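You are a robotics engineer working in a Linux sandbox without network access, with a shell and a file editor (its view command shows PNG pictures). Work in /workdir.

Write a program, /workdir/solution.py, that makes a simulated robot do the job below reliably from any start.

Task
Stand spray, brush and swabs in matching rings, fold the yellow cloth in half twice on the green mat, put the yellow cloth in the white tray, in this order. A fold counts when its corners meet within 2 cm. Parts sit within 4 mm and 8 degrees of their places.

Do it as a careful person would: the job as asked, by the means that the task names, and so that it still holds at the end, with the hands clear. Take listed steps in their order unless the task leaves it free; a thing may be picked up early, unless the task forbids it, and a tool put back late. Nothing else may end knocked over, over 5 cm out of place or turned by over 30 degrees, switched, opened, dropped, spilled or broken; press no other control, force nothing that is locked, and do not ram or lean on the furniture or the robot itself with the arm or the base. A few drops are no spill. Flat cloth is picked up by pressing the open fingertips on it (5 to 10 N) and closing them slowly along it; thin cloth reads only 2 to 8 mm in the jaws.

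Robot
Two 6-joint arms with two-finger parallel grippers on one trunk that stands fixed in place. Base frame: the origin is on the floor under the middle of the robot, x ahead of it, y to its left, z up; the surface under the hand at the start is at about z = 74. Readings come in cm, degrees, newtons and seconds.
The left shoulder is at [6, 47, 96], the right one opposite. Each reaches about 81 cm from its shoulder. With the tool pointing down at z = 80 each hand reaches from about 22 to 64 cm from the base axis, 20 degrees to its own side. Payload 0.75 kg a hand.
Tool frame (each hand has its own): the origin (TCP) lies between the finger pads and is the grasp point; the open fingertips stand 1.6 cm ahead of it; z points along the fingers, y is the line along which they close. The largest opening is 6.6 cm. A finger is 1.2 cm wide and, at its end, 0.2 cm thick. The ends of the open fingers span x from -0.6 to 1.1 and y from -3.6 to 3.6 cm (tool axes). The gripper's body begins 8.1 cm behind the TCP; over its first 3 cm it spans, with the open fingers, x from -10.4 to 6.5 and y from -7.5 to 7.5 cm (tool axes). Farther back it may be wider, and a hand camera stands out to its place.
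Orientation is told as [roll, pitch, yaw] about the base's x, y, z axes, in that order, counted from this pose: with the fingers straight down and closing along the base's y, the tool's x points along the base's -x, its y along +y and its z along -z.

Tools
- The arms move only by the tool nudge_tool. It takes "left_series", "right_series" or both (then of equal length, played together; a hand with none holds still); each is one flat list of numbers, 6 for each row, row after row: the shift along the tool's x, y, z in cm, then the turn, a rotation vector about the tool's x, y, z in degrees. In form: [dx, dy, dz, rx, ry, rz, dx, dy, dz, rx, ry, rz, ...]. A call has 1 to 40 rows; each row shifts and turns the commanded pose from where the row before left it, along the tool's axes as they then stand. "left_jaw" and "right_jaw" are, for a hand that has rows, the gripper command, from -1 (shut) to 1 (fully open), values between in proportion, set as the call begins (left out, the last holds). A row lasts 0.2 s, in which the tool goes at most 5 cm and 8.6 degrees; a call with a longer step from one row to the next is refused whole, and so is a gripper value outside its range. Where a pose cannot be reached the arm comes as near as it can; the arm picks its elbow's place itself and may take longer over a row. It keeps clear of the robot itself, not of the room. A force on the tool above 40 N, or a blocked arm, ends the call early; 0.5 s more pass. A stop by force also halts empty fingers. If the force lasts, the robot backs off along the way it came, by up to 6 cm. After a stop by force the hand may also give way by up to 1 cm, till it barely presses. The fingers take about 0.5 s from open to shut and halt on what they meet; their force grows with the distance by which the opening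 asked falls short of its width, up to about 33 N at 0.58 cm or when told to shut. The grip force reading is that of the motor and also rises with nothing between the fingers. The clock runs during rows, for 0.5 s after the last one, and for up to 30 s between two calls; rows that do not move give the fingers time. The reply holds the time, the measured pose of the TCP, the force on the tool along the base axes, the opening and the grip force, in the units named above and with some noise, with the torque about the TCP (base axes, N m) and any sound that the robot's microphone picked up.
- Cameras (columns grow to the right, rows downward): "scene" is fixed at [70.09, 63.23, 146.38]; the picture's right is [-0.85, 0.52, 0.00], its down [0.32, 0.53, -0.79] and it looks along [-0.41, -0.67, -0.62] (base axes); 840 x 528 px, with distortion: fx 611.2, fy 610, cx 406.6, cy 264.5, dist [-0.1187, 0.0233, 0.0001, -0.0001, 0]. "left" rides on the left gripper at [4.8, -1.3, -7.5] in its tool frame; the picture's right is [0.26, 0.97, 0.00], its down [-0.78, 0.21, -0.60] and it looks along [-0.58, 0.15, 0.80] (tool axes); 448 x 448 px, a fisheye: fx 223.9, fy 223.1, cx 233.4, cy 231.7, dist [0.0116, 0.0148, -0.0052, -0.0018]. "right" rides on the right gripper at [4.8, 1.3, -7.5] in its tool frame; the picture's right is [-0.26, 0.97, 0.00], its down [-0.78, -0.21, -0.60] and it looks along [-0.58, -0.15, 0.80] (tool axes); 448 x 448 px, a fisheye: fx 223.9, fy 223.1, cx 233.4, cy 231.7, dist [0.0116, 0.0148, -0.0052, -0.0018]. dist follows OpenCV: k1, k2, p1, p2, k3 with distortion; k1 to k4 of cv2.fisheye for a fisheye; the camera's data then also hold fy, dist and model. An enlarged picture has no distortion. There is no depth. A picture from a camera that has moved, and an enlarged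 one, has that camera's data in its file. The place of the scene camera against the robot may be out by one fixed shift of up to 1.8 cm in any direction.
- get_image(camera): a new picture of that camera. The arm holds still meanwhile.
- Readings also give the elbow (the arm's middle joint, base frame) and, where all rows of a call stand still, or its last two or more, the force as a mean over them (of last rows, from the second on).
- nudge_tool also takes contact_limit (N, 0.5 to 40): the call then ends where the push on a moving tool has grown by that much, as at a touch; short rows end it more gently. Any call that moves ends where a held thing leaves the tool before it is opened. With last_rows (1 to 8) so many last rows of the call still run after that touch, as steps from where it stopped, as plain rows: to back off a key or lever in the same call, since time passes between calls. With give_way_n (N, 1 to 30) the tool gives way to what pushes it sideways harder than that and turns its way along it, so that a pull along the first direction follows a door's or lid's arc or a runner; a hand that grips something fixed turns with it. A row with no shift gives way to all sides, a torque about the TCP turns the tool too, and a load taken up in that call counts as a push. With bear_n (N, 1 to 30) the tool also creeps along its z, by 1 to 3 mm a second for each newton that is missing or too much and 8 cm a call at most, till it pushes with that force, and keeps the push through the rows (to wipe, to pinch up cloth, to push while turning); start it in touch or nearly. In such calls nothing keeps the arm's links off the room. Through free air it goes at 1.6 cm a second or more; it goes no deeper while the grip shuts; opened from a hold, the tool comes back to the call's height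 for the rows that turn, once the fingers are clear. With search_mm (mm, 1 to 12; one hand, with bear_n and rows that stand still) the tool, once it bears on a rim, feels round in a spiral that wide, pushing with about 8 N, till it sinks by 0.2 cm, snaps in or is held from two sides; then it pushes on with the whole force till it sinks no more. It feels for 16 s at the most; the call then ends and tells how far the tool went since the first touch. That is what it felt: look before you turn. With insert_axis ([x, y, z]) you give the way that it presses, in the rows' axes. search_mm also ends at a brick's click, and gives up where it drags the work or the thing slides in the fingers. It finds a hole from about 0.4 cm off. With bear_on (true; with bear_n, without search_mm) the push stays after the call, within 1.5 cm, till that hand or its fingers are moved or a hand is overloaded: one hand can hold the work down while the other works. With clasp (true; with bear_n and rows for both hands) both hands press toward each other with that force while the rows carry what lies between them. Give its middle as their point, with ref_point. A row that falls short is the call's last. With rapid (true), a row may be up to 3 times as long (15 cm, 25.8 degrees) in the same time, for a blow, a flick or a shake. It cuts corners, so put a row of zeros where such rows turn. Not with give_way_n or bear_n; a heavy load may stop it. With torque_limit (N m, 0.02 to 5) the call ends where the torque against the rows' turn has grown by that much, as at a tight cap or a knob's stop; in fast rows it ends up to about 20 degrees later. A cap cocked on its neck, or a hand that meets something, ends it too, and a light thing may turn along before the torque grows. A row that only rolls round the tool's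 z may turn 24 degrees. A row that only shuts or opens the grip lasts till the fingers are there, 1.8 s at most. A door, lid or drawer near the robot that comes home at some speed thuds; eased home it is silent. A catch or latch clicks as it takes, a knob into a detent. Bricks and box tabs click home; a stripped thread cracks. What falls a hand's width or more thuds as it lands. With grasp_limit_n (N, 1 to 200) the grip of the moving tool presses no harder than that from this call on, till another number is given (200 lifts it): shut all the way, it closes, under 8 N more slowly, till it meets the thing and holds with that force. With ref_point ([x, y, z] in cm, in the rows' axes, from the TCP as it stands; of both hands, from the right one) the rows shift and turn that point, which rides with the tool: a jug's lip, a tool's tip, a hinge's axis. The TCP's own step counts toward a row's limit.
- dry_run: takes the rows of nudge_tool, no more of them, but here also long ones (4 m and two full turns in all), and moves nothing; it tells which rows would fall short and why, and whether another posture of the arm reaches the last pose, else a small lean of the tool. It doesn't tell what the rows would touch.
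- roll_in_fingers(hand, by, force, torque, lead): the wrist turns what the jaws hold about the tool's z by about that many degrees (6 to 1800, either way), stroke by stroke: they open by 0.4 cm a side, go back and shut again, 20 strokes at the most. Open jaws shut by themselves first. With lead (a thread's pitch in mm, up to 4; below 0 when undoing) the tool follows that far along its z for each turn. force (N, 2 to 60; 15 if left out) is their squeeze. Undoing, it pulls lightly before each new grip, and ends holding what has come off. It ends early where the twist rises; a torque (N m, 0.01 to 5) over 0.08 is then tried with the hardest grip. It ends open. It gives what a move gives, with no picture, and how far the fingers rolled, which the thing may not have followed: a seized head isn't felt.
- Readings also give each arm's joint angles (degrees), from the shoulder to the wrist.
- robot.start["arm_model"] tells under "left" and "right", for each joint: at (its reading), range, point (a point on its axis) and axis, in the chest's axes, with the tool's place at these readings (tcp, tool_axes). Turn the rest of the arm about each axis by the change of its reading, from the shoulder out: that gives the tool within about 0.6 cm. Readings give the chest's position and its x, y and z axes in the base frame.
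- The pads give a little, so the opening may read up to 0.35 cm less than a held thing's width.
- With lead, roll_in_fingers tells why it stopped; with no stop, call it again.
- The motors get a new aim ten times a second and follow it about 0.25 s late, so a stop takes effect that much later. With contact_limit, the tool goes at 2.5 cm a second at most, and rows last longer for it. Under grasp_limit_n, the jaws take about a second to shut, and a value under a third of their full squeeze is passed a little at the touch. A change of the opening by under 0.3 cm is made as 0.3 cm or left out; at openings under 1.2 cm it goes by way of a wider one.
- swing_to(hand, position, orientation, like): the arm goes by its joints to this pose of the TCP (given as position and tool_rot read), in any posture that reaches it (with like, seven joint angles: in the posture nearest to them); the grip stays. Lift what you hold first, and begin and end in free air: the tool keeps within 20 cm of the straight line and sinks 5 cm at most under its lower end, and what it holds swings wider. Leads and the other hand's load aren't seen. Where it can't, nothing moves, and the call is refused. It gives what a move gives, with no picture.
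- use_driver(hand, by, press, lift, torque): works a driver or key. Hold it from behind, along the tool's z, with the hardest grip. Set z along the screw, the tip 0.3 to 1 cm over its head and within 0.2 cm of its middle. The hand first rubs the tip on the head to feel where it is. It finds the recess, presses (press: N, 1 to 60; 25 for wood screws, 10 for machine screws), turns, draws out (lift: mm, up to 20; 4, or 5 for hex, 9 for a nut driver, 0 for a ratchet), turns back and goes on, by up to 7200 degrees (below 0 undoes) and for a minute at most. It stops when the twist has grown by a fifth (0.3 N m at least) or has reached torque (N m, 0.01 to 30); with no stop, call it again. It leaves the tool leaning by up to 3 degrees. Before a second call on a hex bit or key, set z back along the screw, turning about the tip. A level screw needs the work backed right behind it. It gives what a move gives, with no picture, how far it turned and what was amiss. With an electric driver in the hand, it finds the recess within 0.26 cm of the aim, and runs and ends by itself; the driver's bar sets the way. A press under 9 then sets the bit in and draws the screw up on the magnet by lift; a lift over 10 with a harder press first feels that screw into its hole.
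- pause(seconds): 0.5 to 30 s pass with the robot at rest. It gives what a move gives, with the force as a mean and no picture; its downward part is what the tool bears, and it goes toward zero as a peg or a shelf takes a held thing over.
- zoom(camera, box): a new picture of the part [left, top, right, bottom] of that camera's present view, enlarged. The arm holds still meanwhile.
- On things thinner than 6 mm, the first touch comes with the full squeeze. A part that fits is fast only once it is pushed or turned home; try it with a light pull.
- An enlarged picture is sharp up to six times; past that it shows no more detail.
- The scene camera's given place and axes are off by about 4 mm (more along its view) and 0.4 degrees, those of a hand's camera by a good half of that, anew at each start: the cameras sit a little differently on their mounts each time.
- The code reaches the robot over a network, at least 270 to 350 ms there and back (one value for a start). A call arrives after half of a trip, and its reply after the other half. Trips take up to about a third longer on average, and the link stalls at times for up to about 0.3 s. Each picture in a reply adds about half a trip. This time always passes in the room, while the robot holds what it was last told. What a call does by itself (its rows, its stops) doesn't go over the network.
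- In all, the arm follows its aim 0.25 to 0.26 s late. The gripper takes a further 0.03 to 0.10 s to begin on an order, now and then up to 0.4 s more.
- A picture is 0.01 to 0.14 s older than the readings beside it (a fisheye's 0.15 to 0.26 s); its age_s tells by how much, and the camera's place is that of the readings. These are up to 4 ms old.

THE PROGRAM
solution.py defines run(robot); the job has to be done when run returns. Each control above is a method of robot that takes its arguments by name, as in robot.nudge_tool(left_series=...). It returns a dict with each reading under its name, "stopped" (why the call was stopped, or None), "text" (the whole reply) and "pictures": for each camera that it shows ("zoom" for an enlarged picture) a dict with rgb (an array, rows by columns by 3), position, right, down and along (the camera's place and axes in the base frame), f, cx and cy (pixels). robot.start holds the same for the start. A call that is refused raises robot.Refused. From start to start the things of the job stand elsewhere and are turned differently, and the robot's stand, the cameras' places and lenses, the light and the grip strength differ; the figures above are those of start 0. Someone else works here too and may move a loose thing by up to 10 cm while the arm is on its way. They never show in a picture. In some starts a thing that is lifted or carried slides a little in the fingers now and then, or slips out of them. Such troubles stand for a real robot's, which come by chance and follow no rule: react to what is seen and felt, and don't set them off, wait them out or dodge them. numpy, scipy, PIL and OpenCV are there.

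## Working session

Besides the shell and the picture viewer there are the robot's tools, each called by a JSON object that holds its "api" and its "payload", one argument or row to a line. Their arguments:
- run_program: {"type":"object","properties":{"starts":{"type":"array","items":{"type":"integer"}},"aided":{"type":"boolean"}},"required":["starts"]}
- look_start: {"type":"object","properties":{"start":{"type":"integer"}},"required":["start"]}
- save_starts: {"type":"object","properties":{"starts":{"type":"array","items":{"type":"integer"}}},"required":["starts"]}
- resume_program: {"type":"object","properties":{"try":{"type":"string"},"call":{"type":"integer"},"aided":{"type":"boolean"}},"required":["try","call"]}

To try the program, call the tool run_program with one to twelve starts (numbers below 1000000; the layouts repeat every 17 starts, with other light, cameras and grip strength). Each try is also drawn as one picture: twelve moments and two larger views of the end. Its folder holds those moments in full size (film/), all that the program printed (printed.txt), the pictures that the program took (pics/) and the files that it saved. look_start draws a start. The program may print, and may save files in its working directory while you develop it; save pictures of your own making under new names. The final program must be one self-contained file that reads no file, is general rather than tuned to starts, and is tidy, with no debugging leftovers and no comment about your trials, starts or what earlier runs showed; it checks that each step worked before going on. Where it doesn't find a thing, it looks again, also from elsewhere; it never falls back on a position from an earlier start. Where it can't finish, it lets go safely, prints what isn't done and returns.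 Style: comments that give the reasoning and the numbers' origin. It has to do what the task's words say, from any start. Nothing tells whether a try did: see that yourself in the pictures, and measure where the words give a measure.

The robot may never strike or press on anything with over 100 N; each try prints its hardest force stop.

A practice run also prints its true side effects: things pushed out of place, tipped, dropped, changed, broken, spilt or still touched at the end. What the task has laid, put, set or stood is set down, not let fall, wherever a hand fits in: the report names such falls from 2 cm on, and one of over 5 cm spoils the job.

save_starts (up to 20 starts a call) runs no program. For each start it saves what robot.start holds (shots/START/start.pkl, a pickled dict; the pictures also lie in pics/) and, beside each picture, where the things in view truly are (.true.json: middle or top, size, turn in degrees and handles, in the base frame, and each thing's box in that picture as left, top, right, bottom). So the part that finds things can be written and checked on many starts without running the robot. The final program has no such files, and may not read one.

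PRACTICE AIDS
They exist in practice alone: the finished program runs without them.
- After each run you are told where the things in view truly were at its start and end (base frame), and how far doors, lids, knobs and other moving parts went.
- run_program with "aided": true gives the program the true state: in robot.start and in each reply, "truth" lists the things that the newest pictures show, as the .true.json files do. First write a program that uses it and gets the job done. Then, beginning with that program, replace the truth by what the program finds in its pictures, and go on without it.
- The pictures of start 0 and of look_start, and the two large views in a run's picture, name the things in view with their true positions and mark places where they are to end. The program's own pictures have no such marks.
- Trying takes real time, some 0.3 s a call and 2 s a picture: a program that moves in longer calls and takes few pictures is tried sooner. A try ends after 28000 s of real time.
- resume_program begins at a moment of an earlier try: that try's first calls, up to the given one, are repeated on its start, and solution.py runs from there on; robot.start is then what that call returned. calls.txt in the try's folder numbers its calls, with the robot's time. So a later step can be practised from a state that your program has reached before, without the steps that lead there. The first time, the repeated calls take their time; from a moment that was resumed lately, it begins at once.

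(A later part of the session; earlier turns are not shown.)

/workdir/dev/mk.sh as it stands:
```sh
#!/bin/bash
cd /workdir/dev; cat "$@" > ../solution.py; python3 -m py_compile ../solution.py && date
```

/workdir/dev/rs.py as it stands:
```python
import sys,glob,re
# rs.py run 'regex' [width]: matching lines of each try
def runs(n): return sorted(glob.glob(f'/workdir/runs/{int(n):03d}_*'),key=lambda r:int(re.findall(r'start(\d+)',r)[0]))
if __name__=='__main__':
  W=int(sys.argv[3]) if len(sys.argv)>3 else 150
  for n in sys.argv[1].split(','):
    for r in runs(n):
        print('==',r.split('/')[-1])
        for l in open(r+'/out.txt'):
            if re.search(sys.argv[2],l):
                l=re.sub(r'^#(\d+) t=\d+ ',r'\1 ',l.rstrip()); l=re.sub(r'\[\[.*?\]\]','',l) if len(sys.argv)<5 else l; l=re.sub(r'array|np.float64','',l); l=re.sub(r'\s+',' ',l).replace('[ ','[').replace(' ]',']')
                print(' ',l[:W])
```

```bash
cd /workdir; python3 dev/rs.py 18 'TEST' 260 k; cat src/x_fold.py
```

```text
== 018_start0
== 018_start24
== 018_start38
== 018_start64
== 018_start70
== 018_start100
== 018_start105
  39 TEST right 2 d 2.0 roll 0.5 step 0.5 lean 24 in 1.9 side 0.4 gap 0.0 0.0 z -1.9 [[0.2, -0.1, 0.0], [-0.1, 0.2, 0.0], [-1.0, 0.9, -0.1]]
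  61 TEST left 3 d 2.0 roll 2.5 step 0.5 lean 0 in 2.0 side 0.4 gap 0.13 0.13 z 0.8 [[0.3, 0.3, 0.0], [0.0, 0.0, 0.0], [-1.2, -1.4, 0.8]]
  85 TEST right 1 d 2.6 roll 4.5 step 0.5 lean 0 in 2.6 side 0.0 gap 0.17 0.17 z 0.1 [[0.6, 0.7, 0.0], [0.9, 1.0, 0.0], [1.5, 1.8, 0.0]]
  109 TEST left 0 d 2.6 roll 0.5 step 0.5 lean 0 in 2.7 side 0.1 gap 0.13 0.13 z 0.1 [[0.5, -0.5, 0.0], [0.9, -0.8, 0.0], [1.8, -1.6, 0.0]]
== 018_start128
  42 TEST right 2 d 2.6 roll 2.5 step 0.5 lean 26 in 2.5 side 0.3 gap 0.17 0.17 z 0.7 [[-0.4, 0.2, 0.0], [-0.8, 0.6, 0.1], [-1.7, 1.3, 0.6]]
  66 TEST left 3 d 2.6 roll 4.5 step 0.5 lean 0 in 2.6 side 0.0 gap 0.12 0.12 z 0.6 [[-0.6, -0.6, 0.0], [-1.0, -1.2, 0.1], [-1.6, -2.1, 0.6]]
  88 TEST right 1 d 2.0 roll 0.5 step 0.5 lean 0 in 1.8 side 0.2 gap 0.0 0.0 z -2.5 [[-0.1, -0.2, 0.0], [0.1, 0.1, 0.0], [0.3, 0.6, 0.0]]
  110 TEST left 0 d 2.0 roll 2.5 step 0.5 lean 0 in 1.7 side 0.1 gap 0.0 0.0 z -3.3 [[-0.3, 0.2, 0.0], [-0.1, 0.1, 0.0], [1.0, -0.9, 0.0]]
== 018_start141
  39 TEST right 2 d 2.0 roll 4.5 step 0.5 lean 12 in 1.7 side 0.3 gap 0.0 0.0 z -1.8 [[0.0, 0.0, 0.0], [-0.3, 0.2, -0.1], [-0.9, 0.7, -0.1]]
  61 TEST left 3 d 2.0 roll 0.5 step 0.5 lean 10 in 1.9 side -0.2 gap 0.0 0.0 z -2.5 [[0.1, 0.0, 0.0], [0.1, 0.0, 0.0], [-0.6, -0.6, 0.0]]
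  85 TEST right 1 d 2.6 roll 2.5 step 0.5 lean 0 in 2.5 side -0.1 gap 0.17 0.17 z 0.5 [[0.5, 0.6, 0.0], [0.9, 1.0, 0.1], [1.6, 1.7, 0.4]]
  109 TEST left 0 d 2.6 roll 4.5 step 0.5 lean 0 in 2.5 side 0.1 gap 0.14 0.14 z 1.2 [[0.6, -0.4, -0.1], [0.8, -0.8, -0.1], [1.6, -1.0, 0.9]]
== 018_start153
  37 TEST right 2 d 2.6 roll 0.5 step 1.0 lean 24 in 2.4 side 0.6 gap 0.11 0.08 z 0.5 [[-0.2, 0.5, 0.0], [-1.4, 1.2, 0.3]]
  57 TEST left 3 d 2.6 roll 2.5 step 1.0 lean 0 in 2.6 side -0.1 gap 0.17 0.17 z 1.3 [[-0.3, -0.4, 0.0], [-1.5, -1.7, 1.3]]
  76 TEST right 1 d 2.0 roll 4.5 step 1.0 lean 0 in 1.7 side 0.1 gap 0.11 0.11 z 0.3 [[0.0, 0.0, 0.0], [1.1, 1.4, 0.3]]
  95 TEST left 0 d 2.0 roll 0.5 step 1.0 lean 0 in 2.0 side 0.1 gap 0.0 0.0 z -3.0 [[-0.1, 0.1, 0.0], [0.2, -0.3, -0.1]]
== 018_start177
  36 TEST right 2 d 2.0 roll 2.5 step 1.0 lean 18 in 1.9 side -0.1 gap 0.18 0.18 z 1.0 [[0.2, -0.1, 0.0], [-1.4, 0.4, 1.0]]
  55 TEST left 3 d 2.0 roll 4.5 step 1.0 lean 4 in 2.0 side 0.0 gap 0.0 0.0 z -2.2 [[0.1, 0.0, 0.0], [-0.6, -0.6, 0.0]]
  75 TEST right 1 d 2.6 roll 0.5 step 1.0 lean 0 in 2.6 side 0.1 gap 0.18 0.18 z 0.0 [[0.5, 0.6, 0.0], [1.7, 1.7, 0.0]]
  95 TEST left 0 d 2.6 roll 2.5 step 1.0 lean 0 in 2.5 side 0.1 gap 0.16 0.14 z 0.8 [[0.5, -0.7, 0.0], [2.0, -1.4, 0.8]]
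== 018_start191
  37 TEST right 2 d 2.6 roll 4.5 step 1.0 lean 22 in 2.6 side 0.8 gap 0.0 0.0 z -2.2 [[-0.1, 0.0, -0.1], [-1.3, 1.3, -0.1]]
  57 TEST left 3 d 2.6 roll 0.5 step 1.0 lean 2 in 2.7 side -0.1 gap 0.19 0.19 z 0.0 [[-0.8, -1.0, 0.0], [-1.7, -1.9, 0.0]]
  76 TEST right 1 d 2.0 roll 2.5 step 1.0 lean 0 in 1.9 side -0.3 gap 0.13 0.13 z 0.4 [[-0.3, -0.1, 0.0], [1.0, 1.4, 0.4]]
  95 TEST left 0 d 2.0 roll 4.5 step 1.0 lean 0 in 2.0 side -0.0 gap 0.0 0.0 z -3.3 [[0.0, 0.1, 0.0], [0.8, -0.8, -0.1]]
def CLOTH(rig, tag, hands=(), pts=None, m=4):
    for h in hands:
        v = rig.look(h); z = rig.enlarge(h, v, [h.pose[0] + h.pose[1][:, 2] * 1.3] if pts is None else [pts[h]], m); LOG.image(z.rgb, tag.strip() + '_' + h.name); LOG.keep(tag.strip() + '_' + h.name, v, z)
    if not hands: rig.look()
    c = np.array(TRUE('yellow cloth')); t = LOG.truth['yellow cloth']
    P(tag, c.tolist(), 'top', t['top_z'], 'dL', (c[3] - c[0]).round(1), 'dR', (c[2] - c[1]).round(1), 'dB', (c[0] - c[1]).round(1), 'max %.1f' % max(length(a - b) for a in c for b in c))
    return c

def pinch(F, hand, corner, normals, out, d, layers, lean=0, roll=3):
    rig = F.rig; w = d + 1.2
    for attempt in range(3):
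        t = Touch(hand, at_height(corner - out * d, MAT_TOP + 0.15), out, roll + (0, -1.5, 1.5)[attempt], lean)
        def aim(view, reach):
            c = corner_in(view, corner, normals, reach) if normals else None
            P('  corner', None if c is None else c - corner)
            return corner if c is None else c
        corner = aim(F.hover([t], 5, w)[0], 1.5); t.spot = at_height(corner - out * d, t.spot[2])
        rig.move({hand: [t.over(2.2, w)]}, step=1.5, hold=1)
        corner = aim(rig.look(hand), 0.8); t.spot = at_height(corner - out * d, t.spot[2])
        F.press(t, 7, w)
        corner = aim(rig.look(hand), 0.8); t.inset = level(t.spot - corner)
        F.work_jaws(t, list(np.arange(w - 1, 1.2, -1)) + [0], 7)
        rig.stay([hand], 2, jaws={hand: 0})
        P('PINCHED', hand.name, attempt, t.lean, hand.opening, 'inset err', t.inset + out * d, 'drift', t.point - t.spot)
        if hand.opening > 0.08 + 0.04 * layers:
            F.lift(t, 1); return t
        rig.stay([hand], 2, jaws={hand: 2}); F.lift(t, 3)
    raise Trouble('no pinch')

def arc_path(touch, end, across_fold, H, lean1):
    start = touch.point
    twist = -2 * wrap(bearing(touch.out) - bearing(across_fold))
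    lean0 = heading(touch.yaw) * touch.lean
    poses = []
    for s in np.linspace(0, 1, 25)[1:]:
        f = (1 - np.cos(np.pi * s)) / 2
        point = start + f * (end - start) + UP * H * (4 * f * (1 - f)) ** 0.7
        lean = lean0 + f * (lean1 - lean0); radial = unit(level(point - touch.hand.shoulder))
        for extra in range(0, 60, 1):
            l = lean + radial * extra
            pose = touch.pose(point, tool_axes(touch.yaw + twist * smooth_step((s - 0.1) / 0.7), length(l), bearing(l)))
            if length(touch.hand.elbow_and_wrist(touch.hand.as_read(pose))[1] - touch.hand.shoulder) < 59.0: break
        poses.append(pose)
    return poses

def lay(F, ts, targets, normals, across_fold, layers, leans, V, tag):
    rig, bench, hands = F.rig, F.bench, [t.hand for t in ts]; targets = list(targets)
    starts = [t.point for t in ts]
    def ends(): return [at_height(c + mirrored(t.inset, across_fold), MAT_TOP + layers * LAYER + 0.2) for c, t in zip(targets, ts)]
    e0 = ends(); paths = [arc_path(t, e, across_fold, V['H'], l) for t, e, l in zip(ts, e0, leans)]
    def part(a, b): return {t.hand: [(p[0] + e - f, p[1]) for p in path[a:b]] for t, path, e, f in zip(ts, paths, ends(), e0)}
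    for a, b, reach in ((0, 13, 2.0), (13, 20, 1.0)):
        rig.move(part(a, b), step=2.0, hold=1)
        for k, h in enumerate(hands):
            c = corner_in(bench.locate(h), at_height(targets[k], MAT_TOP + layers * LAYER / 2), normals[k], reach)
            P('  bottom', h.name, None if c is None else c - targets[k], h.opening)
            if c is not None: targets[k] = c
        rig.look()
    rig.move(part(20, 24), step=0.8, hold=1)
    P('  at', *[t.point - e for t, e in zip(ts, ends())])
    CLOTH(rig, '  end' + tag)
    outward = [mirrored(t.out, across_fold) for t in ts]
    rig.move({t.hand: [(t.hand.pose[0] + o * 0.6 + UP * 0.4, t.hand.pose[1])] for t, o in zip(ts, outward)}, step=0.5, hold=1, jaws={h: 2.2 for h in hands})
    rig.move({h: [raised(h.pose, 4)] for h in hands}, step=1.0)
    CLOTH(rig, '  open' + tag, hands, dict(zip(hands, ends())))
    return targets, ends(), outward

def iron(F, hand, spot, out, L, V):
    t = Touch(hand, spot, out, V['iroll'])
    F.hover([t], 4)
    F.press(t, 4)
    F.work_jaws(t, np.arange(1.3, L + 0.1, 0.9), 4)
    F.lift(t, 3)

def pinch_test(F):
    rig = F.rig; sheet = F.see(1); L, R = rig.hands
    for n, (hand, k) in enumerate(((R, 2), (L, 3), (R, 1), (L, 0))):
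        j = VAR - 6; d = (2.0, 2.6)[(n // 2 + j) % 2]; roll = (0.5, 2.5, 4.5)[(j + n) % 3]; step = (0.5, 1.0)[j // 3 % 2]; force = 7
        out = unit(sum(sheet.normals[k])); w = d + 1.2; corner = sheet.corners[k]
        t = Touch(hand, at_height(corner - out * d, MAT_TOP + 0.15), out, roll)
        def aim(view, reach):
            c = corner_in(view, corner, sheet.normals[k], reach); return corner if c is None else c
        corner = aim(F.hover([t], 5, w)[0], 2.5); t.spot = at_height(corner - out * d, t.spot[2])
        rig.move({hand: [t.over(2.2, w)]}, step=1.5, hold=1)
        corner = aim(rig.look(hand), 0.8); t.spot = at_height(corner - out * d, t.spot[2])
        F.press(t, force, w); v = rig.look(hand)
        corner = aim(v, 0.8); inset = level(t.spot - corner); c0 = np.array(TRUE('yellow cloth'))[k]
        ims = [rig.enlarge(hand, v, [t.point], 2.6).rgb]; rel = []
        for o in list(np.arange(w - step, 1.25, -step)) + [0]:
            F.work_jaws(t, [o], force)
            if o < 2.3:
                ims.append(rig.enlarge(hand, v, [hand.pose[0] + hand.pose[1] @ t.tip - level(t.point - v.eye) * 0], 2.6).rgb); rel.append((np.array(TRUE('yellow cloth'))[k] - c0).round(1).tolist())
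        rig.stay([hand], 2, jaws={hand: 0}); g = hand.opening
        F.lift(t, 3); v = rig.look(hand); ims.append(rig.enlarge(hand, v, [t.point], 2.6).rgb)
        P('TEST', hand.name, k, 'd', d, 'roll', roll, 'step', step, 'lean', t.lean, 'in %.1f side %.1f' % (-inset @ out, inset @ np.cross(UP, out)), 'gap', g, hand.opening, 'z', round(TRUE('yellow cloth')[k][2] - t.point[2], 1), rel)
        LOG.image(np.hstack([cv2.resize(m, (224, 224), interpolation=cv2.INTER_AREA) for m in [ims[0]] + ims[-4:]]), 'test')
        rig.move({hand: [t.over(0.5)]}, step=1.0); rig.stay([hand], 2, jaws={hand: 3}); F.lift(t, 4)

def run(robot):
    robot = LOG.wrap(robot)
    try:
        V = dict(phi=48, d=2.4, d2=(2.8, 3.4)[VAR % 2], H=11.5, iroll=(-2.5, -1)[VAR // 6 % 2], tr=('spine', 'open', 'corner')[VAR // 2 % 3]); P(V)
        bench = Bench(robot); bench.survey(); rig = bench.rig; mat = bench.mat
        F = Folder(bench); sheet = F.see(1); hands = rig.hands; L, R = hands
        away, left = heading(mat.yaw), heading(mat.yaw + 90)
        middle = mat.middle - away * 2.8 + left * np.clip(3.5 - mat.middle[1], -2.5, 3.8) + UP * LAYER
        ts, goals = [], []
        for hand, k in zip(hands, (0, 1)):
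            spot = sheet.corners[k] + 3 * (sheet.away - hand.side * sheet.left)
            ts.append(Touch(hand, spot, left * hand.side)); goals.append(middle + (sheet.size[0] + sheet.size[1] - 13) / 4 * (-away + hand.side * left))
        F.hover(ts, 4)
        rig.move({t.hand: [t.over(1.5), t.over(-0.2)] for t in ts}, step=0.6, pressing=True); rig.stay(hands, 7, bear_n=4)
        for _ in range(3):
            lefts = {t.hand: level(g - t.point) for t, g in zip(ts, goals)}; far = max(map(length, lefts.values()))
            if far > 0.4: rig.push(lefts, int(far / 0.8) + 1, bear_n=4)
        for h in hands: h.goal = h.read
        rig.move({h: [raised(h.pose, 4)] for h in hands}, step=1.0)
        if VAR >= 6: return pinch_test(F)
        sheet = F.see(1); P('off', sheet.middle - middle, bearing(sheet.away))
        ts = [pinch(F, h, sheet.corners[k], sheet.normals[k], heading(bearing(sheet.away) + h.side * V['phi']), V['d'], 1) for h, k in ((R, 2), (L, 3))][::-1]
        bottoms, ends, outward = lay(F, ts, sheet.corners[:2], sheet.normals[:2], sheet.away, 2, [np.zeros(3)] * 2, V, '1')
        for h, e, o in zip(hands, ends, outward): iron(F, h, at_height(e - o * 1.5, MAT_TOP + 2 * LAYER), o, V['d'] + 2.8, V)
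        c = CLOTH(rig, 'FOLD1', hands, dict(zip(hands, bottoms)))
        sheet = F.see(2); a = bearing(sheet.away)
        tR = pinch(F, R, sheet.corners[0], sheet.normals[0], heading(a + 145), V['d2'], 2, lean=30) if not bench.travel({L: (mat.middle + [0, 24, 18], tool_axes(-45))}) else None
        tL = pinch(F, L, sheet.corners[3], sheet.normals[3], heading(a + 50), V['d2'], 2)
        bottoms, ends, outward = lay(F, [tL, tR], [sheet.corners[2], sheet.corners[1]], [sheet.normals[2], sheet.normals[1]], sheet.left, 4, [np.zeros(3), heading(20) * 20], V, '2')
        bench.travel({L: bench.parked(L)}, step=4.0)
        for e, o in zip(ends, outward): iron(F, R, at_height(e - o * 1.5, MAT_TOP + 4 * LAYER), o, V['d2'] + 2.8, V)
        sheet = F.see(4)
        CLOTH(rig, 'FOLD2', [R], {R: sheet.middle}, 11)
        bench.travel({L: bench.parked(L)}, step=4.0)
        for views in bench.overviews(bench.beyond_tray()):
            if bench.see_tray(views): break
        tray = bench.tray; a = bearing(sheet.away); cs = sheet.corners
        rim, out, normals = dict(spine=((cs[0] + cs[3]) / 2, sheet.left, None), open=((cs[1] + cs[2]) / 2, -sheet.left, None), corner=(cs[1], heading(a - 135), sheet.normals[1]))[V['tr']]
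        span = 2 * length(level(rim - sheet.middle)); d = 3.2
        t = pinch(F, R, rim, normals, out, d, 4); hang = span - d
        yaw = wrap(tray.yaw - a); out = turn(UP * yaw) @ out
        end = at_height(tray.well + out * (span / 2 - d), TRAY_FLOOR + 0.9); start = end - out * (hang + 1.0)
        axes = turn(UP * yaw) @ t.axes; high = TABLE + hang + 6
        rig.move({R: [t.pose(at_height(t.point, high), t.axes), t.pose(at_height(start, high), axes)]}, step=1.5, hold=1)
        v = rig.look(); LOG.image(rig.enlarge(None, v, [start + UP * 8], 14).rgb, 'hang'); P('hang', R.opening, TRUE('yellow cloth'))
        th = np.radians(np.linspace(90, 0, 13)); pts = [start + out * (hang + 1) * np.cos(x) ** 1.33 + UP * hang * np.sin(x) ** 1.33 for x in th]
        rig.move({R: [t.pose(p, axes) for p in pts]}, step=1.2, hold=1)
        CLOTH(rig, '  laid')
        rig.move({R: [(R.pose[0] + out * 0.5 + UP * 0.3, R.pose[1])]}, step=0.5, hold=1, jaws={R: 2.6})
        rig.move({R: [raised(R.pose, 5), (at_height(tray.well, TABLE + 20), tool_axes(0))]}, step=1.5, jaws={R: 2.6})
        CLOTH(rig, 'TRAY', [R], {R: tray.well}, 12)
    except Exception as e:
        import traceback; P('TROUBLE', traceback.format_exc()[-700:])
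    finally:
        LOG.save()
```

```bash
cd /workdir/src; cat a_base.py dbg.py b_rig.py mk.sh
```

```text
import copy

import cv2
import numpy as np
from scipy.spatial import cKDTree
from scipy.spatial.transform import Rotation

# Lengths are in cm and angles in degrees throughout. A pose is a pair (point, 3 x 3 axes).
UP = np.array([0.0, 0.0, 1.0])
FINGERS_DOWN = np.diag([-1.0, 1.0, -1.0])   # the tool's axes at roll = pitch = yaw = 0
TABLE = 74.0                                # the world's heights are counted from the table top
MAT_TOP, MAT_SIZE = TABLE + 0.2, 41.6       # measured on the mat


class Trouble(Exception):
    """A step could not be finished; the message says which."""


# ---------------------------------------------------------------- geometry

def unit(v):
    return v / (np.linalg.norm(v, axis=-1, keepdims=True) + 1e-12)


def length(v):
    return np.linalg.norm(v, axis=-1)


def turn(vector):
    return Rotation.from_rotvec(vector, degrees=True).as_matrix()


def turn_vector(matrix):
    return Rotation.from_matrix(matrix).as_rotvec(degrees=True)


def turn_between(a, b):
    """The shortest turn that takes direction a to direction b."""
    return turn(unit(np.cross(a, b)) * np.degrees(np.arccos(np.clip(unit(a) @ unit(b), -1, 1))))


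def across(axis, toward):
    """The direction square to an axis that lies nearest to another direction."""
    return unit(toward - (toward @ axis) * axis)


def heading(angle):
    return np.array([np.cos(np.radians(angle)), np.sin(np.radians(angle)), 0.0])


def bearing(v):
    return np.degrees(np.arctan2(v[1], v[0]))


def wrap(angle):
    return (angle + 180) % 360 - 180


def at_height(point, z):
    return np.array([point[0], point[1], z], float)


def tool_axes(yaw, lean=0.0, toward=None):
    """Fingers down, turned by yaw, their tips then leant toward a bearing (the yaw if none is given)."""
    toward = yaw if toward is None else toward
    return turn(heading(toward - 90) * lean) @ turn(UP * yaw) @ FINGERS_DOWN


def blend(a, b, share):
    """The pose that lies a share of the way from pose a to pose b."""
    return a[0] + share * (b[0] - a[0]), turn(share * turn_vector(b[1] @ a[1].T)) @ a[1]


# ---------------------------------------------------------------- cameras

class View:
    """A picture with its camera model. `blocked` marks pixels that show the camera's own hand."""

    def __init__(self, picture):
        self.rgb = picture["rgb"]
        self.eye = np.array(picture["position"], float)
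        axes = np.array([picture["right"], picture["down"], picture["along"]], float).T
        self.axes = Rotation.from_matrix(axes).as_matrix()
        self.f = np.array([picture["f"], picture.get("fy", picture["f"])], float)
        self.centre = np.array([picture["cx"], picture["cy"]], float)
        self.fisheye = picture.get("model") == "fisheye"
        self.dist = np.array(picture.get("dist", [0.0] * 5), float)
        self.size = np.array(self.rgb.shape[1::-1])
        self.blocked = np.zeros(self.rgb.shape[:2], np.uint8)
        self.smooth = cv2.GaussianBlur(self.rgb.astype(np.float32), (0, 0), 0.7)

    def moved(self, shift, rotation, about):
        view = copy.copy(self)
        view.eye = about + rotation @ (self.eye - about) + shift
        view.axes = rotation @ self.axes
        return view

    def _stretch(self, r):
        """The lens model's radial factor (OpenCV's; the tangential terms are under 0.1 px)."""
        k, r2 = self.dist, r * r
        if self.fisheye:
            return 1 + r2 * (k[0] + r2 * (k[1] + r2 * (k[2] + r2 * k[3])))
        return 1 + r2 * (k[0] + r2 * k[1])

    def project(self, points):
        local = (np.asarray(points) - self.eye) @ self.axes
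        side = length(local[..., :2]) + 1e-9
        angle = np.arctan2(side, local[..., 2])
        # Angles far outside the field of view are capped, where the lens polynomial would fold back.
        r = np.minimum(angle, 1.6) if self.fisheye else np.tan(np.minimum(angle, 1.0))
        return local[..., :2] * (r * self._stretch(r) / side)[..., None] * self.f + self.centre

    def rays(self, pixels):
        xy = (np.asarray(pixels, float) - self.centre) / self.f
        r = seen = length(xy) + 1e-9
        for _ in range(8):
            r = seen / self._stretch(r)
        angle = r if self.fisheye else np.arctan(r)
        local = np.concatenate([xy * (np.sin(angle) / seen)[..., None], np.cos(angle)[..., None]], -1)
        return local @ self.axes.T

    def on_level(self, pixels, z):
        rays = self.rays(pixels)
        return self.eye + rays * ((z - self.eye[2]) / np.minimum(rays[..., 2], -1e-3))[..., None]

    def sample(self, image, pixels):
        """Bilinear samples of an image, of this picture's size, at pixels of any shape."""
        flat = np.asarray(pixels, np.float32).reshape(-1, 2)
        # remap wants a map of under 32767 pixels a side, so the list is folded into rows.
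        rows = np.resize(flat, (len(flat) // 256 + 1, 256, 2)) if len(flat) else np.zeros((1, 256, 2), np.float32)
        values = cv2.remap(np.asarray(image, np.float32), rows[..., 0], rows[..., 1], cv2.INTER_LINEAR)
        return values.reshape(rows.shape[0] * 256, -1)[:len(flat)].reshape(pixels.shape[:-1] + image.shape[2:])

    def shows(self, points):
        pixels = self.project(points)
        inside = ((pixels > 3) & (pixels < self.size - 4)).all(-1)
        column, row = np.moveaxis(np.clip(pixels, 0, self.size - 1).astype(int), -1, 0)
        return inside & (self.blocked[row, column] == 0)

    def block(self, points, margin=0):
        """Mark the convex hull of some points as hidden, on a copy of the mask."""
        hull = cv2.convexHull(np.clip(self.project(points), -3000, 3000).astype(np.int32))
        self.blocked = cv2.fillConvexPoly(self.blocked.copy(), hull, 1)
        if margin:
            cv2.polylines(self.blocked, [hull], True, 1, 2 * int(margin))

    def colours(self, points):
        """The colours seen at some points, with the grain smoothed."""
        return self.sample(self.smooth, self.project(points))


def hsv(rgb):
    values = np.asarray(rgb, np.float32).reshape(-1, 1, 3) / 255
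    return np.moveaxis((cv2.cvtColor(values, cv2.COLOR_RGB2HSV) if len(values) else values).reshape(rgb.shape), -1, 0)


def is_green(rgb):
    """The mat has hue 137 to 162 and saturation 0.3 to 0.45; the table's saturation is under 0.18."""
    hue, saturation, value = hsv(rgb)
    return (hue > 115) & (hue < 180) & (saturation > 0.22) & (value > 0.22)


def is_yellow(rgb):
    """The cloth has hue 42 to 61 and saturation 0.45 to 0.76; wood lies under hue 38."""
    hue, saturation, value = hsv(rgb)
    return (hue > 38) & (hue < 75) & (saturation > 0.3) & (value > 0.4)


import os as _os, re as _re, pickle as _pickle
from PIL import Image as _Image
np.set_printoptions(precision=2, suppress=True, linewidth=200)
_m = _re.findall(r'start(\d+)', _os.getcwd())
START = int(_m[0]) if _m else -1
VAR = START // 17
class _Log:
    def __init__(s): s.f = open('out.txt', 'w') if _m else None; s.calls = []; s.n = 0; s.pics = []; s.truth = {}; s.clock = 0; s.ims = []
    def wrap(s, robot):
        log = s
        class W:
            def __getattr__(w, k):
                a = getattr(robot, k)
                if k in ('start', 'Refused'): return a
                def f(**kw):
                    r = a(**kw); log.n += 1; log.clock = r.get('clock', log.clock); log.see(r); return r
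                return f
        s.see(robot.start); return W()
    def see(s, r):
        for t in r.get('truth') or []: s.truth[t['name'] + ('_top' if 'top' in t else '')] = t
    def call(s, rig, aims, reply, options):
        s.calls.append(dict(n=s.n, opt=dict(options), stopped=reply['stopped'], clock=reply['clock'], **{h.name: dict(aim=h.aim, read=h.read, joints=reply[h.name + '_joint angles'], slack=h.slack, moved=h in aims, gap=h.opening, F=reply[h.name + '_wrist_force']) for h in rig.hands}))
        extra = [l for l in reply['text'].split('\n') if l and not _re.match('(clock|left_|right_|chest|left joints|right joints|truth)', l)]
        if extra or reply['stopped']: P('   text:', reply['stopped'], extra)
    def picture(s, rig, hand, view):
        s.pics.append(dict(n=s.n, cam=hand.name if hand else 'scene', off=(hand.shift, hand.rotation, hand.read[0]) if hand else rig.scene_error, pose=hand.pose if hand else None, gap=hand.opening if hand else None))
    drawing = False
    def edges(s, view, points, seen, good, first):
        if first: s.e = []
        s.e.append((view, points, seen, good))
    def draw(s, H):
        s.cov = np.linalg.inv(H)
        if not s.drawing: return
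        last = s.e[-len(s.e) // 7:]
        for view in {id(e[0]): e[0] for e in last}.values():
            U = np.concatenate([view.project(e[1]) for e in last if e[0] is view]); S = np.concatenate([e[2] for e in last if e[0] is view]); G = np.concatenate([e[3] for e in last if e[0] is view])
            if not S.any(): continue
            a = np.maximum(U[S].min(0) - 15, 0).astype(int); b = np.minimum(U[S].max(0) + 15, view.size).astype(int); z = 300 / max(b - a)
            m = cv2.resize(view.rgb[a[1]:b[1], a[0]:b[0]], None, fx=z, fy=z, interpolation=cv2.INTER_CUBIC)
            for u, sn, g in zip(U, S, G): cv2.circle(m, tuple(((u - a + .5) * z).astype(int).tolist()), 1, (0, 255, 0) if g else (255, 0, 255) if sn else (255, 255, 0), -1)
            s.k = getattr(s, 'k', 0) + 1; cv2.putText(m, str(s.n), (2, 12), 0, .45, (255, 255, 0)); s.image(m, '%03d' % s.k)
    def keep(s, tag, *views, **extra):
        if _m: _pickle.dump(dict(views=[{k: v for k, v in w.__dict__.items() if k != 'smooth'} for w in views], truth=s.truth.get('yellow cloth'), **extra), open(f'keep_{s.n:03d}_{tag}.pkl', 'wb'))
    def save(s):
        _pickle.dump(dict(calls=s.calls, pics=s.pics), open('log.pkl', 'wb'))
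    def image(s, m, tag=''):
        if _m: _Image.fromarray(m).save(f'dbg_{s.n:03d}_{tag}.png')
        else: s.ims.append(m)
LOG = _Log()
def P(*a): print(f'#{LOG.n} t={LOG.clock:.0f}', *a, file=LOG.f, flush=True)
def SHOW(tag, *hands):
    for h in hands:
        p, R = h.pose; P(tag, h.name[0], p, Rotation.from_matrix(R @ FINGERS_DOWN).as_euler('xyz', degrees=True).round(1), 'gap', h.opening, 'lag', h.aim[0] - h.read[0], 'F', LOG.calls[-1][h.name]['F'])
def TRUE(name):
    t = LOG.truth.get(name); return None if t is None else (t.get('own_corners') or (t.get('centre'), t.get('tilt')))

def SHOWMISS(poses):
    P('  miss', *[x for h, p in poses.items() for x in (h.name[0], p[0] - h.pose[0], turn_vector(p[1] @ h.pose[1].T).round(1))])
NAMES = dict(spray='screen spray', brush='dust brush', swabs='swab tube')

# ---------------------------------------------------------------- the robot

FULL_OPENING = 6.6
TIP = 1.6            # the fingertips stand this far ahead of the TCP
# Friction lets each joint rest anywhere within so many degrees of its aim (measured with small steps).
DEAD_BAND = np.array([0.14, 1.05, 0.42, 0.12, 0.23, 0.12])
SAG = 0.033          # degrees that the shoulder hangs lower for each further cm of reach (measured)


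def finger_corners(opening, side):
    """Corners of one finger in the tool frame: a wedge that widens from its tip to 5.2 by 2.7 cm."""
    levels = ((TIP, 0.6, 0.0, 0.3), (-3.5, 2.7, 0.0, 2.7), (-8.1, 2.3, 0.0, 2.7))
    return np.array([[x, side * (opening / 2 + y), z]
                     for z, half, *faces in levels for x in (-half, half) for y in faces])


class Hand:
    """One hand: its readings, its arm's geometry, and how far it truly lies from where it is read.

    The true pose differs from the read one by a shift and a turn about the TCP that change only slowly
    with the posture, so they are kept from one look of the hand's camera to the next.
    """

    def __init__(self, name, start):
        self.name = name
        self.side = 1 if name == "left" else -1
        model = start["arm_model"][name]
        chain = np.array([model["point"][k] for k in (1, 3, 5)] + [model["tcp"]], float)
        self.shoulder = start["chest position"] + chain[0] @ start["chest axes"]
        self.upper_arm, self.forearm, self.wrist_to_tcp = length(np.diff(chain, axis=0))
        self.shift, self.rotation = np.zeros(3), np.eye(3)
        self.slack = np.zeros(6)   # where each joint's aim lies in its dead band
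        self.note(start)
        self.anchor()

    def note(self, reply):
        angles = Rotation.from_euler("xyz", reply[self.name + "_tool_rot"], degrees=True)
        self.read = np.array(reply[self.name + "_position"], float), angles.as_matrix() @ FINGERS_DOWN
        self.opening = reply[self.name + "_finger_gap"]

    @property
    def pose(self):
        return self.read[0] + self.shift, self.rotation @ self.read[1]

    def as_read(self, pose):
        return pose[0] - self.shift, self.rotation.T @ pose[1]

    def correct(self, shift, rotation):
        self.shift, self.rotation = self.shift + shift, rotation @ self.rotation

    def elbow_and_wrist(self, read):
        wrist = read[0] - self.wrist_to_tcp * read[1][:, 2]
        span = wrist - self.shoulder
        along = (length(span) + (self.upper_arm ** 2 - self.forearm ** 2) / length(span)) / 2
        rise = np.sqrt(max(self.upper_arm ** 2 - along ** 2, 4.0))
        return self.shoulder + along * unit(span) + rise * across(unit(span), UP), wrist

    def reaches(self, pose):
        """Within reach with 1.2 cm to spare, and with the wrist bent: a straight one spins the forearm."""
        read = self.as_read(pose)
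        elbow, wrist = self.elbow_and_wrist(read)
        return (length(wrist - self.shoulder) < self.upper_arm + self.forearm - 1.2
                and unit(wrist - elbow) @ read[1][:, 2] < np.cos(np.radians(20)))

    def jacobian(self, read):
        """How the tool shifts and turns for one degree of each of the six joints."""
        elbow, wrist = self.elbow_and_wrist(read)
        hinge, forearm, tool = unit(np.cross(UP, wrist - self.shoulder)), unit(wrist - elbow), read[1][:, 2]
        axes = np.array([UP, hinge, hinge, forearm, unit(np.cross(forearm, tool)), tool])
        pivots = np.array([self.shoulder, self.shoulder, elbow, wrist, wrist, wrist])
        return np.c_[np.radians(np.cross(axes, read[0] - pivots)), axes].T

    def joint_steps(self, start, end):
        """The joints' steps between two near poses (damped, for a stretched arm)."""
        jacobian = self.jacobian(end)
        step = np.r_[end[0] - start[0], turn_vector(end[1] @ start[1].T)]
        return np.linalg.solve(jacobian.T @ jacobian + 1e-4 * np.eye(6), jacobian.T @ step)

    def aim_for(self, read):
        """The command under which the arm, with its present slack, rests at a pose."""
        lag = self.slack.copy()
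        lag[1] -= SAG * (length((read[0] - self.shoulder)[:2]) - 30)
        step = self.jacobian(read) @ lag
        return read[0] + step[:3], turn(step[3:]) @ read[1]

    def lead(self, start, end):
        """The command for a short step: each joint that has to move is aimed across its dead band first."""
        # The factor lets a step of a tenth of the band ask for all of it, yet ignores the readings' noise.
        self.slack = np.clip(self.slack + 20 * self.joint_steps(start, end), -DEAD_BAND, DEAD_BAND)
        return self.aim_for(end)

    def anchor(self):
        """Count further steps from where the hand has got to."""
        self.goal, self.aim = self.read, self.aim_for(self.read)


def steps_between(starts, ends, step, angle):
    """Several hands' moves, cut into as many equal steps as the longest needs."""
    count = max(max(length(b[0] - a[0]) / step, length(turn_vector(b[1] @ a[1].T)) / angle, 1)
                for a, b in zip(starts, ends))
    count = int(np.ceil(count))
    return [[blend(a, b, (k + 1) / count) for a, b in zip(starts, ends)] for k in range(count)]


class Rig:
    """The robot's controls, in true poses."""

    def __init__(self, robot):
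        self.robot = robot
        self.left, self.right = self.hands = Hand("left", robot.start), Hand("right", robot.start)
        self.scene_error = np.zeros(3), np.eye(3)

    def play(self, hands, stages, jaws=None, hold=0, **options):
        """Lead the commanded poses through stages (one pose a hand). Returns why it was stopped, or None."""
        rows = []
        for stage in stages:
            for aims in steps_between([hand.aim for hand in hands], stage, 4.9, 8.4):   # the limits of a row
                rows.append([np.r_[(aim[0] - hand.aim[0]) @ hand.aim[1], turn_vector(hand.aim[1].T @ aim[1])]
                             for hand, aim in zip(hands, aims)])
                for hand, aim in zip(hands, aims):
                    hand.aim = aim
        rows = np.array(rows + [np.zeros((len(hands), 6))] * hold).round(4)
        for hand, opening in (jaws or {}).items():
            options[hand.name + "_jaw"] = float(np.clip(2 * opening / FULL_OPENING - 1, -1, 1))
        for first in range(0, len(rows), 40):
            series = {hand.name + "_series": rows[first:first + 40, k].ravel().tolist() for k, hand in enumerate(hands)}
            reply = self.robot.nudge_tool(**series, **options)
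            for hand in self.hands:
                hand.note(reply)
            LOG.call(self, hands, reply, options)  # dbg
            if reply["stopped"]:
                for hand in hands:
                    # A stop makes the measured pose the commanded one.
                    hand.goal, hand.aim, hand.slack = hand.read, hand.read, np.zeros(6)
                break
        return reply["stopped"]

    def move(self, paths, step=3.0, pressing=False, **options):
        """Take hands through lists of true poses, `step` cm to a row of 0.2 s.

        With `pressing`, what a hand falls short is kept as a push, and the next move goes on from the goal.
        """
        hands = list(paths)
        last, stages = [hand.goal for hand in hands], []
        for poses in zip(*paths.values()):
            for reads in steps_between(last, [hand.as_read(pose) for hand, pose in zip(hands, poses)], step, 6.5):
                stages.append([hand.lead(a, b) for hand, a, b in zip(hands, last, reads)])
                last = reads
        for hand, goal in zip(hands, last):
            hand.goal = goal
        stopped = self.play(hands, stages, **options)
        if not (pressing or stopped):
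            for hand in hands:
                hand.anchor()
        return stopped

    def stay(self, hands, rows, **options):
        return self.play(hands, [[hand.aim for hand in hands]], hold=rows - 1, **options)

    def push(self, shifts, rows, **options):
        """Shift the commands of hands that touch something, so that they keep their push."""
        self.play(list(shifts), [[(hand.aim[0] + shift * (k + 1) / rows, hand.aim[1]) for hand, shift in shifts.items()]
                                 for k in range(rows)], **options)

    def ease(self, hands):
        """Take a push back without moving."""
        for hand in hands:
            hand.goal = hand.read
        self.move({hand: [hand.pose] for hand in hands}, hold=1)

    def look(self, hand=None, box=None):
        """A picture from a hand's camera or the scene camera, whole or enlarged, in its true place."""
        camera = hand.name if hand else "scene"
        if box is None:
            view = View(self.robot.get_image(camera=camera)["pictures"][camera])
        else:
            view = View(self.robot.zoom(camera=camera, box=box)["pictures"]["zoom"])
        LOG.picture(self, hand, view)  # dbg
        if hand is None:
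            return view.moved(*self.scene_error, view.eye)
        view = view.moved(hand.shift, hand.rotation, hand.read[0])
        point, axes = hand.pose
        for side in (1, -1):
            corners = finger_corners(hand.opening, side)
            # Points along all chords, since a fisheye bends the finger's edges.
            chords = corners[:, None, None] + np.linspace(0, 1, 5)[:, None] * (corners - corners[:, None])[:, :, None]
            chords = chords.reshape(-1, 3)
            view.block(point + chords[chords[:, 2] > -6] @ axes.T, margin=0.02 * view.f[0])
        if view.fisheye:
            pixels = np.dstack(np.meshgrid(*map(np.arange, view.size)))
            # The lens shows 61 degrees to each side, and the gripper's body fills what looks backward.
            rays = view.rays(pixels)
            view.blocked |= (rays @ view.axes[:, 2] < np.cos(np.radians(61))) | (rays @ axes[:, 2] < 0.1)
        return view

    def enlarge(self, hand, whole, points, margin):
        """An enlarged picture of some points, with a margin in cm; `whole` is the camera's present view."""
        pixels = whole.project(points)
        middle = (pixels.min(0) + pixels.max(0)) / 2
        half = np.ptp(pixels, axis=0) / 2 + margin * whole.f / length(np.mean(points, 0) - whole.eye)
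        half = whole.size * np.clip((half / whole.size).max(), 1 / 12, 1 / 3)   # sharp up to six times
        middle = np.clip(middle, half, whole.size - half)
        return self.look(hand, [int(x) for x in np.r_[middle - half, middle + half]])


#!/bin/bash
cd /workdir/src; cat a_base.py dbg.py "$@" > ../solution.py; python3 -m py_compile ../solution.py && date
```

```bash
cd /workdir/src; cat g_cloth.py e_bench.py
```

```text
# ---------------------------------------------------------------- seeing the cloth

LAYER = 0.2   # the cloth's thickness


def cloth_border(view, z):
    """The cloth's outline in a view, laid on a level: points and outward normals."""
    pixels, normals, within, beyond = border(view, is_yellow, np.array([1.0, 0.0, -1.0]))
    points, normals = on_level(view, pixels, normals, z)
    # A dark grey neighbour is a finger or an arm in front of the cloth, not its edge.
    keep = view.shows(points + 0.3 * normals) & (is_green(beyond) | (beyond.max(1) > 0.45 * within.max(1)))
    return points[keep], normals[keep]


def cloth_outline(views, middle, z):
    """The outline of what is yellow in some view and green in none; None if that is no more than a scrap."""
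    step, half = 0.2, 36
    grid = table_grid(middle, half, step) + UP * (z - TABLE)
    yellow, green = np.zeros((2, len(grid)), bool)
    for view in views:
        colours, shown = view.colours(grid), view.shows(grid)
        yellow |= is_yellow(colours) & shown
        green |= is_green(colours) & shown
    side = round(len(grid) ** 0.5)
    area = cv2.morphologyEx((yellow & ~green).reshape(side, side).astype(np.uint8), cv2.MORPH_OPEN, np.ones((3, 3)))
    LOG.image(np.dstack([area * 255, yellow.reshape(side, side) * np.uint8(255), green.reshape(side, side) * np.uint8(100)]).transpose(1, 0, 2)[::-1, ::-1].copy(), 'map')  # dbg
    contour = max(cv2.findContours(area, cv2.RETR_EXTERNAL, cv2.CHAIN_APPROX_NONE)[0], key=cv2.contourArea, default=None)
    if contour is None or cv2.contourArea(contour) * step ** 2 < 80:
        return None
    return grid.reshape(side, side, 3)[contour[:, 0, 1], contour[:, 0, 0]]


class Sheet:
    """The cloth as it lies, open or folded: a four-sided figure.

    Its corners are counted from the near left one: near left, near right, far right, far left.
    """

    def __init__(self, outline):
        self.outline = outline
        yaw = (cv2.minAreaRect(outline[:, :2].astype(np.float32))[2] + 45) % 90 - 45
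        self.away, self.left = heading(yaw), heading(yaw + 90)
        self.normals = [(a * self.away, b * self.left) for a, b in ((-1, 1), (-1, -1), (1, -1), (1, 1))]
        self.corners = np.array([outline[np.argmax(outline @ (a + b))] for a, b in self.normals])
        self.middle = self.corners.mean(0)
        self.size = np.ptp(outline @ self.away), np.ptp(outline @ self.left)


def corner_in(view, guess, normals, reach):
    """Where two edges with about these normals meet near a guess; None if they don't show there."""
    points, outward = cloth_border(view, guess[2])
    corner = guess
    for band in (reach, reach, 0.7, 0.5, 0.5):
        shift = np.zeros(3)
        for normal, other in (normals, normals[::-1]):
            along, out = (corner - points) @ other, (points - corner) @ normal
            # The edges wave over a hand's length, so only their last 5 cm count.
            use = (outward @ normal > 0.8) & (np.abs(out) < band + 0.2 * along) & (along > 0.4) & (along < 5)
            if use.sum() < 5 or np.ptp(along[use]) < 1.2:
                return None
            shift += normal * np.polyfit(along[use], out[use], 1)[1]
        corner = corner + shift
    return corner


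# ---------------------------------------------------------------- handling the cloth

def smooth_step(x):
    x = np.clip(x, 0, 1)
    return x * x * (3 - 2 * x)


def mirrored(vector, normal):
    return vector - 2 * (vector @ normal) * normal


def level(vector):
    return at_height(vector, 0)


class Touch:
    """A hand's stance on the cloth: one fingertip on `spot`, the other toward `out` from it.

    A positive roll lowers the outer fingertip.
    """

    def __init__(self, hand, spot, out, roll=0.0, lean=0):
        self.hand, self.spot, self.out = hand, spot, out
        radial = bearing(spot - hand.shoulder)
        self.yaw = min((bearing(out) + 90, bearing(out) - 90), key=lambda yaw: abs(wrap(yaw - radial)))
        # Both tips must touch, so the tool may lean only in the plane of its pads: as little as reach allows.
        for self.lean in range(lean, 47, 2):
            self.axes = turn(np.cross(UP, out) * roll) @ tool_axes(self.yaw, self.lean)
            self.tip = np.array([min(0.06 * self.lean, 0.6), 0, TIP])   # leaning, a tip stands on its corner
            self.reachable = all(hand.reaches(self.over(height, 4)) for height in (-1, 5))
            if self.reachable:
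                break

    def pose(self, point, axes):
        return point - axes @ self.tip, axes

    def over(self, height, opening=0.0):
        return self.pose(self.spot + self.out * opening / 2 + UP * height, self.axes)

    @property
    def point(self):
        """The middle between the fingertips."""
        return self.hand.pose[0] + self.hand.pose[1] @ self.tip

    def bearing_down(self, force):
        """The options of a call that presses straight down, however the tool leans."""
        return {"bear_n": force, "insert_axis": (-UP @ self.hand.pose[1]).round(3).tolist()}


class Folder:
    def __init__(self, bench):
        self.bench, self.rig = bench, bench.rig

    def see(self, layers):
        """The cloth from both hands, shut and well above it, and from the scene camera."""
        bench, rig = self.bench, self.rig
        bench.travel({hand: (bench.mat.middle + [-11, 15 * hand.side, 20], tool_axes(0)) for hand in rig.hands},
                     jaws={hand: 0 for hand in rig.hands}, step=4.0)
        views = [bench.locate(hand) for hand in rig.hands] + [rig.look()]
        outline = cloth_outline(views, bench.mat.middle, MAT_TOP + layers * LAYER)
        if outline is None:
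            raise Trouble("the yellow cloth was not found")
        sheet = Sheet(outline)
        P('sheet', sheet.corners[:, :2].round(1).tolist(), np.round(sheet.size, 1), TRUE('yellow cloth'))  # dbg
        return sheet

    def hover(self, touches, height, opening=0.0):
        """Bring hands over their spots, and let their cameras tell where they truly are."""
        self.bench.travel({touch.hand: touch.over(height, opening) for touch in touches},
                          jaws={touch.hand: opening for touch in touches})
        return [self.bench.locate(touch.hand) for touch in touches]

    def press(self, touch, force, opening=0.0):
        """Set the fingertips down. Where they stop tells the hand's height better than its camera did."""
        hand = touch.hand
        self.rig.move({hand: [touch.over(1.5, opening), touch.over(-0.2, opening)]}, step=0.6, pressing=True)
        P('  near', hand.name, touch.point - touch.spot - touch.out * opening / 2)  # dbg
        self.rig.stay([hand], 7, **touch.bearing_down(force))
        P('  touch', hand.name, touch.point - touch.spot - touch.out * opening / 2, LOG.calls[-1][hand.name]['F'])  # dbg
        hand.correct(UP * (touch.spot[2] - 0.1 - touch.point[2]), np.eye(3))   # the cloth gives by 1 mm
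        touch.spot = at_height(touch.point - touch.out * opening / 2, touch.spot[2])

    def work_jaws(self, touch, openings, force):
        """Open or shut by small steps while the hand follows, so that the inner finger stays put."""
        for opening in openings:
            self.rig.push({touch.hand: level(touch.spot + touch.out * opening / 2 - touch.point)}, 2,
                          jaws={touch.hand: opening}, grasp_limit_n=SQUEEZE, **touch.bearing_down(force))
            P('  jaws', touch.hand.name, touch.hand.opening, touch.point - touch.spot - touch.out * touch.hand.opening / 2, LOG.calls[-1][touch.hand.name]['F'])  # dbg

    def lift(self, touch, height):
        """Pressing has crept the command down by an unknown length, so it is taken back until the tips rise."""
        hand = touch.hand
        for _ in range(5):
            hand.goal = hand.read
            self.rig.move({hand: [raised(hand.pose, max(height, 1.0))]}, step=1.0)
            if touch.point[2] > touch.spot[2] + height / 3:
                break

    def drag(self, touch, shift, force=3):
        self.press(touch, force)
        goal = touch.spot + shift
        for _ in range(4):
            left = level(goal - touch.point)
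            if length(left) < 0.2:
                break
            self.rig.push({touch.hand: left}, int(length(left) / 0.8) + 1, **touch.bearing_down(force))
            P('  dragged', touch.hand.name, touch.point - goal, LOG.calls[-1][touch.hand.name]['F'])  # dbg
        self.lift(touch, 3)


# ---------------------------------------------------------------- what is known of the bench

TRAVEL = TABLE + 16.5   # at this height of the TCP the whole hand clears the standing spray
GOOD_FIT = 0.55         # a right fit has 0.7 and more of its outline on edges, a wrong one under 0.5


class Bench:
    """Where the mat, the tray and the loose items were last seen, and the ways to look for them."""

    def __init__(self, robot):
        self.rig = Rig(robot)
        self.left, self.right = self.rig.hands
        self.mat = self.tray = None
        self.places = {}     # (foot, axis) of each item that isn't in its ring
        self.filled = []     # the items that are

    def locate(self, hand, spread=(0.4, 1.5)):
        """Correct a hand's pose by what its camera sees of the mat; returns the corrected view."""
        view = self.rig.look(hand)
        about = hand.pose[0]
        shift, rotation, count = register(view, self.mat, about, spread)
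        P('locate', hand.name, shift, turn_vector(rotation), count)  # dbg
        if count < 60:
            return view
        hand.correct(shift, rotation)
        return view.moved(shift, rotation, about)

    def survey(self):
        """Find the mat, and calibrate all three cameras on it."""
        scene = self.rig.look()
        self.mat = find_mat(scene)
        if self.mat is None:
            # The arms may hide it: with the hands apart, any of the cameras will do.
            self.rig.move({hand: [(np.array([32, 22 * hand.side, TABLE + 30]), tool_axes(0))] for hand in self.rig.hands})
            scene = self.rig.look()
            self.mat = find_mat(scene) or find_mat(self.rig.look(self.left)) or find_mat(self.rig.look(self.right))
        if self.mat is None:
            raise Trouble("the green mat was not found")
        self.rig.move({hand: [(self.mat.middle + [-10, 13 * hand.side, 18], tool_axes(0))] for hand in self.rig.hands},
                      step=4.5, hold=1)
        for hand in self.rig.hands:
            self.locate(hand, (2.0, 5.0))
        # The arms know the base frame better than the scene camera does, so the mat is placed by them.
        common = at_height((self.left.shift + self.right.shift) / 2, 0)
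        self.mat = Mat(self.mat.middle - common, self.mat.yaw)
        for hand in self.rig.hands:
            hand.correct(-common, np.eye(3))
        self.rig.scene_error = register(scene, self.mat, scene.eye, (2.0, 0.5))[:2]
        P('mat', self.mat.middle, self.mat.yaw, self.left.shift, self.right.shift)  # dbg

    def parked(self, hand):
        """A pose beside the mat's near corner, out of the other hand's way."""
        return self.mat.middle + [-15, 28 * hand.side, 22], tool_axes(0)

    def travel(self, poses, **options):
        """Take hands to poses by way of the travelling height."""
        def lifted(pose):
            return at_height(pose[0], max(pose[0][2], TRAVEL)), pose[1]

        return self.rig.move({hand: [lifted(hand.pose), lifted(pose), pose] for hand, pose in poses.items()},
                             hold=1, **options)

    def overview(self, spot):
        """Views of a spot from the right hand, above and in front of it, and from the scene camera."""
        hand = self.right
        yaw = bearing(spot - hand.shoulder)
        self.travel({hand: (at_height(spot, TABLE + 19) - heading(yaw) * 9, tool_axes(yaw, 25))},
                    jaws={hand: FULL_OPENING}, step=4.0)
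        return [self.locate(hand), self.rig.look()]

    def overviews(self, spot):
        """One overview after another: first of a spot, then of the places round it."""
        for offset in ((0, 0), (4, 13), (4, -13), (-14, 8), (-14, -14), (0, 0)):
            yield self.overview(spot + np.r_[offset, 0])

    def work_area(self):
        """The table as far as the right hand reaches."""
        grid = table_grid(self.right.shoulder, 80, 0.4)
        return grid[(length(grid - at_height(self.right.shoulder, TABLE)) < 80) & (grid[:, 0] > 20)]

    def see_tray(self, views):
        """Follow the tray in the first view, or else look for it anew in all. Tells whether it was seen."""
        for anew in (False, True):
            guess = find_tray(views, self.work_area(), self.filled) if anew else self.tray
            if guess is not None:
                tray, fit = guess.fitted(views[:1])
                P('tray', anew, tray.foot, round(tray.yaw, 1), round(fit, 2), TRUE('white tray'))  # dbg
                if fit > GOOD_FIT:
                    self.tray = tray
                    return True
        return False

    def beyond_tray(self):
        """The spot from which the rings and the things behind them show in one picture."""
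        self.tray = self.tray or find_tray([self.rig.look()], self.work_area(), self.filled)
        if self.tray is None:
            return self.mat.middle + [8, -MAT_SIZE * 0.8, 0]   # the right arm's own part of the table
        return self.tray.foot + heading(self.tray.yaw) * 8

    def see_items(self, views):
        """Note which items stand in their rings and where the others are; those not seen are forgotten."""
        grid = self.work_area()
        grid = grid[~self.tray.holds(grid, 0.5) & (length(grid - self.tray.foot) < 40)]
        self.places = {}
        for item in ITEMS:
            if item in self.filled:
                continue
            foot, mark = find_standing(views, item, grid)
            if mark > 0.3:
                foot, _, fit = fit_item(views[:1], item, foot, UP, (1, 1, 0.3), 0.1, 0.8)
                P('found', item.name, foot, round(mark, 2), round(fit, 2), TRUE(NAMES[item.name]))  # dbg
                if fit > GOOD_FIT:
                    self.places[item] = foot, UP

    def obstacles(self, but=None):
        return np.concatenate([self.tray.surface()] + [item.surface(*place) for item, place in self.places.items()
                                                       if item is not but])
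```

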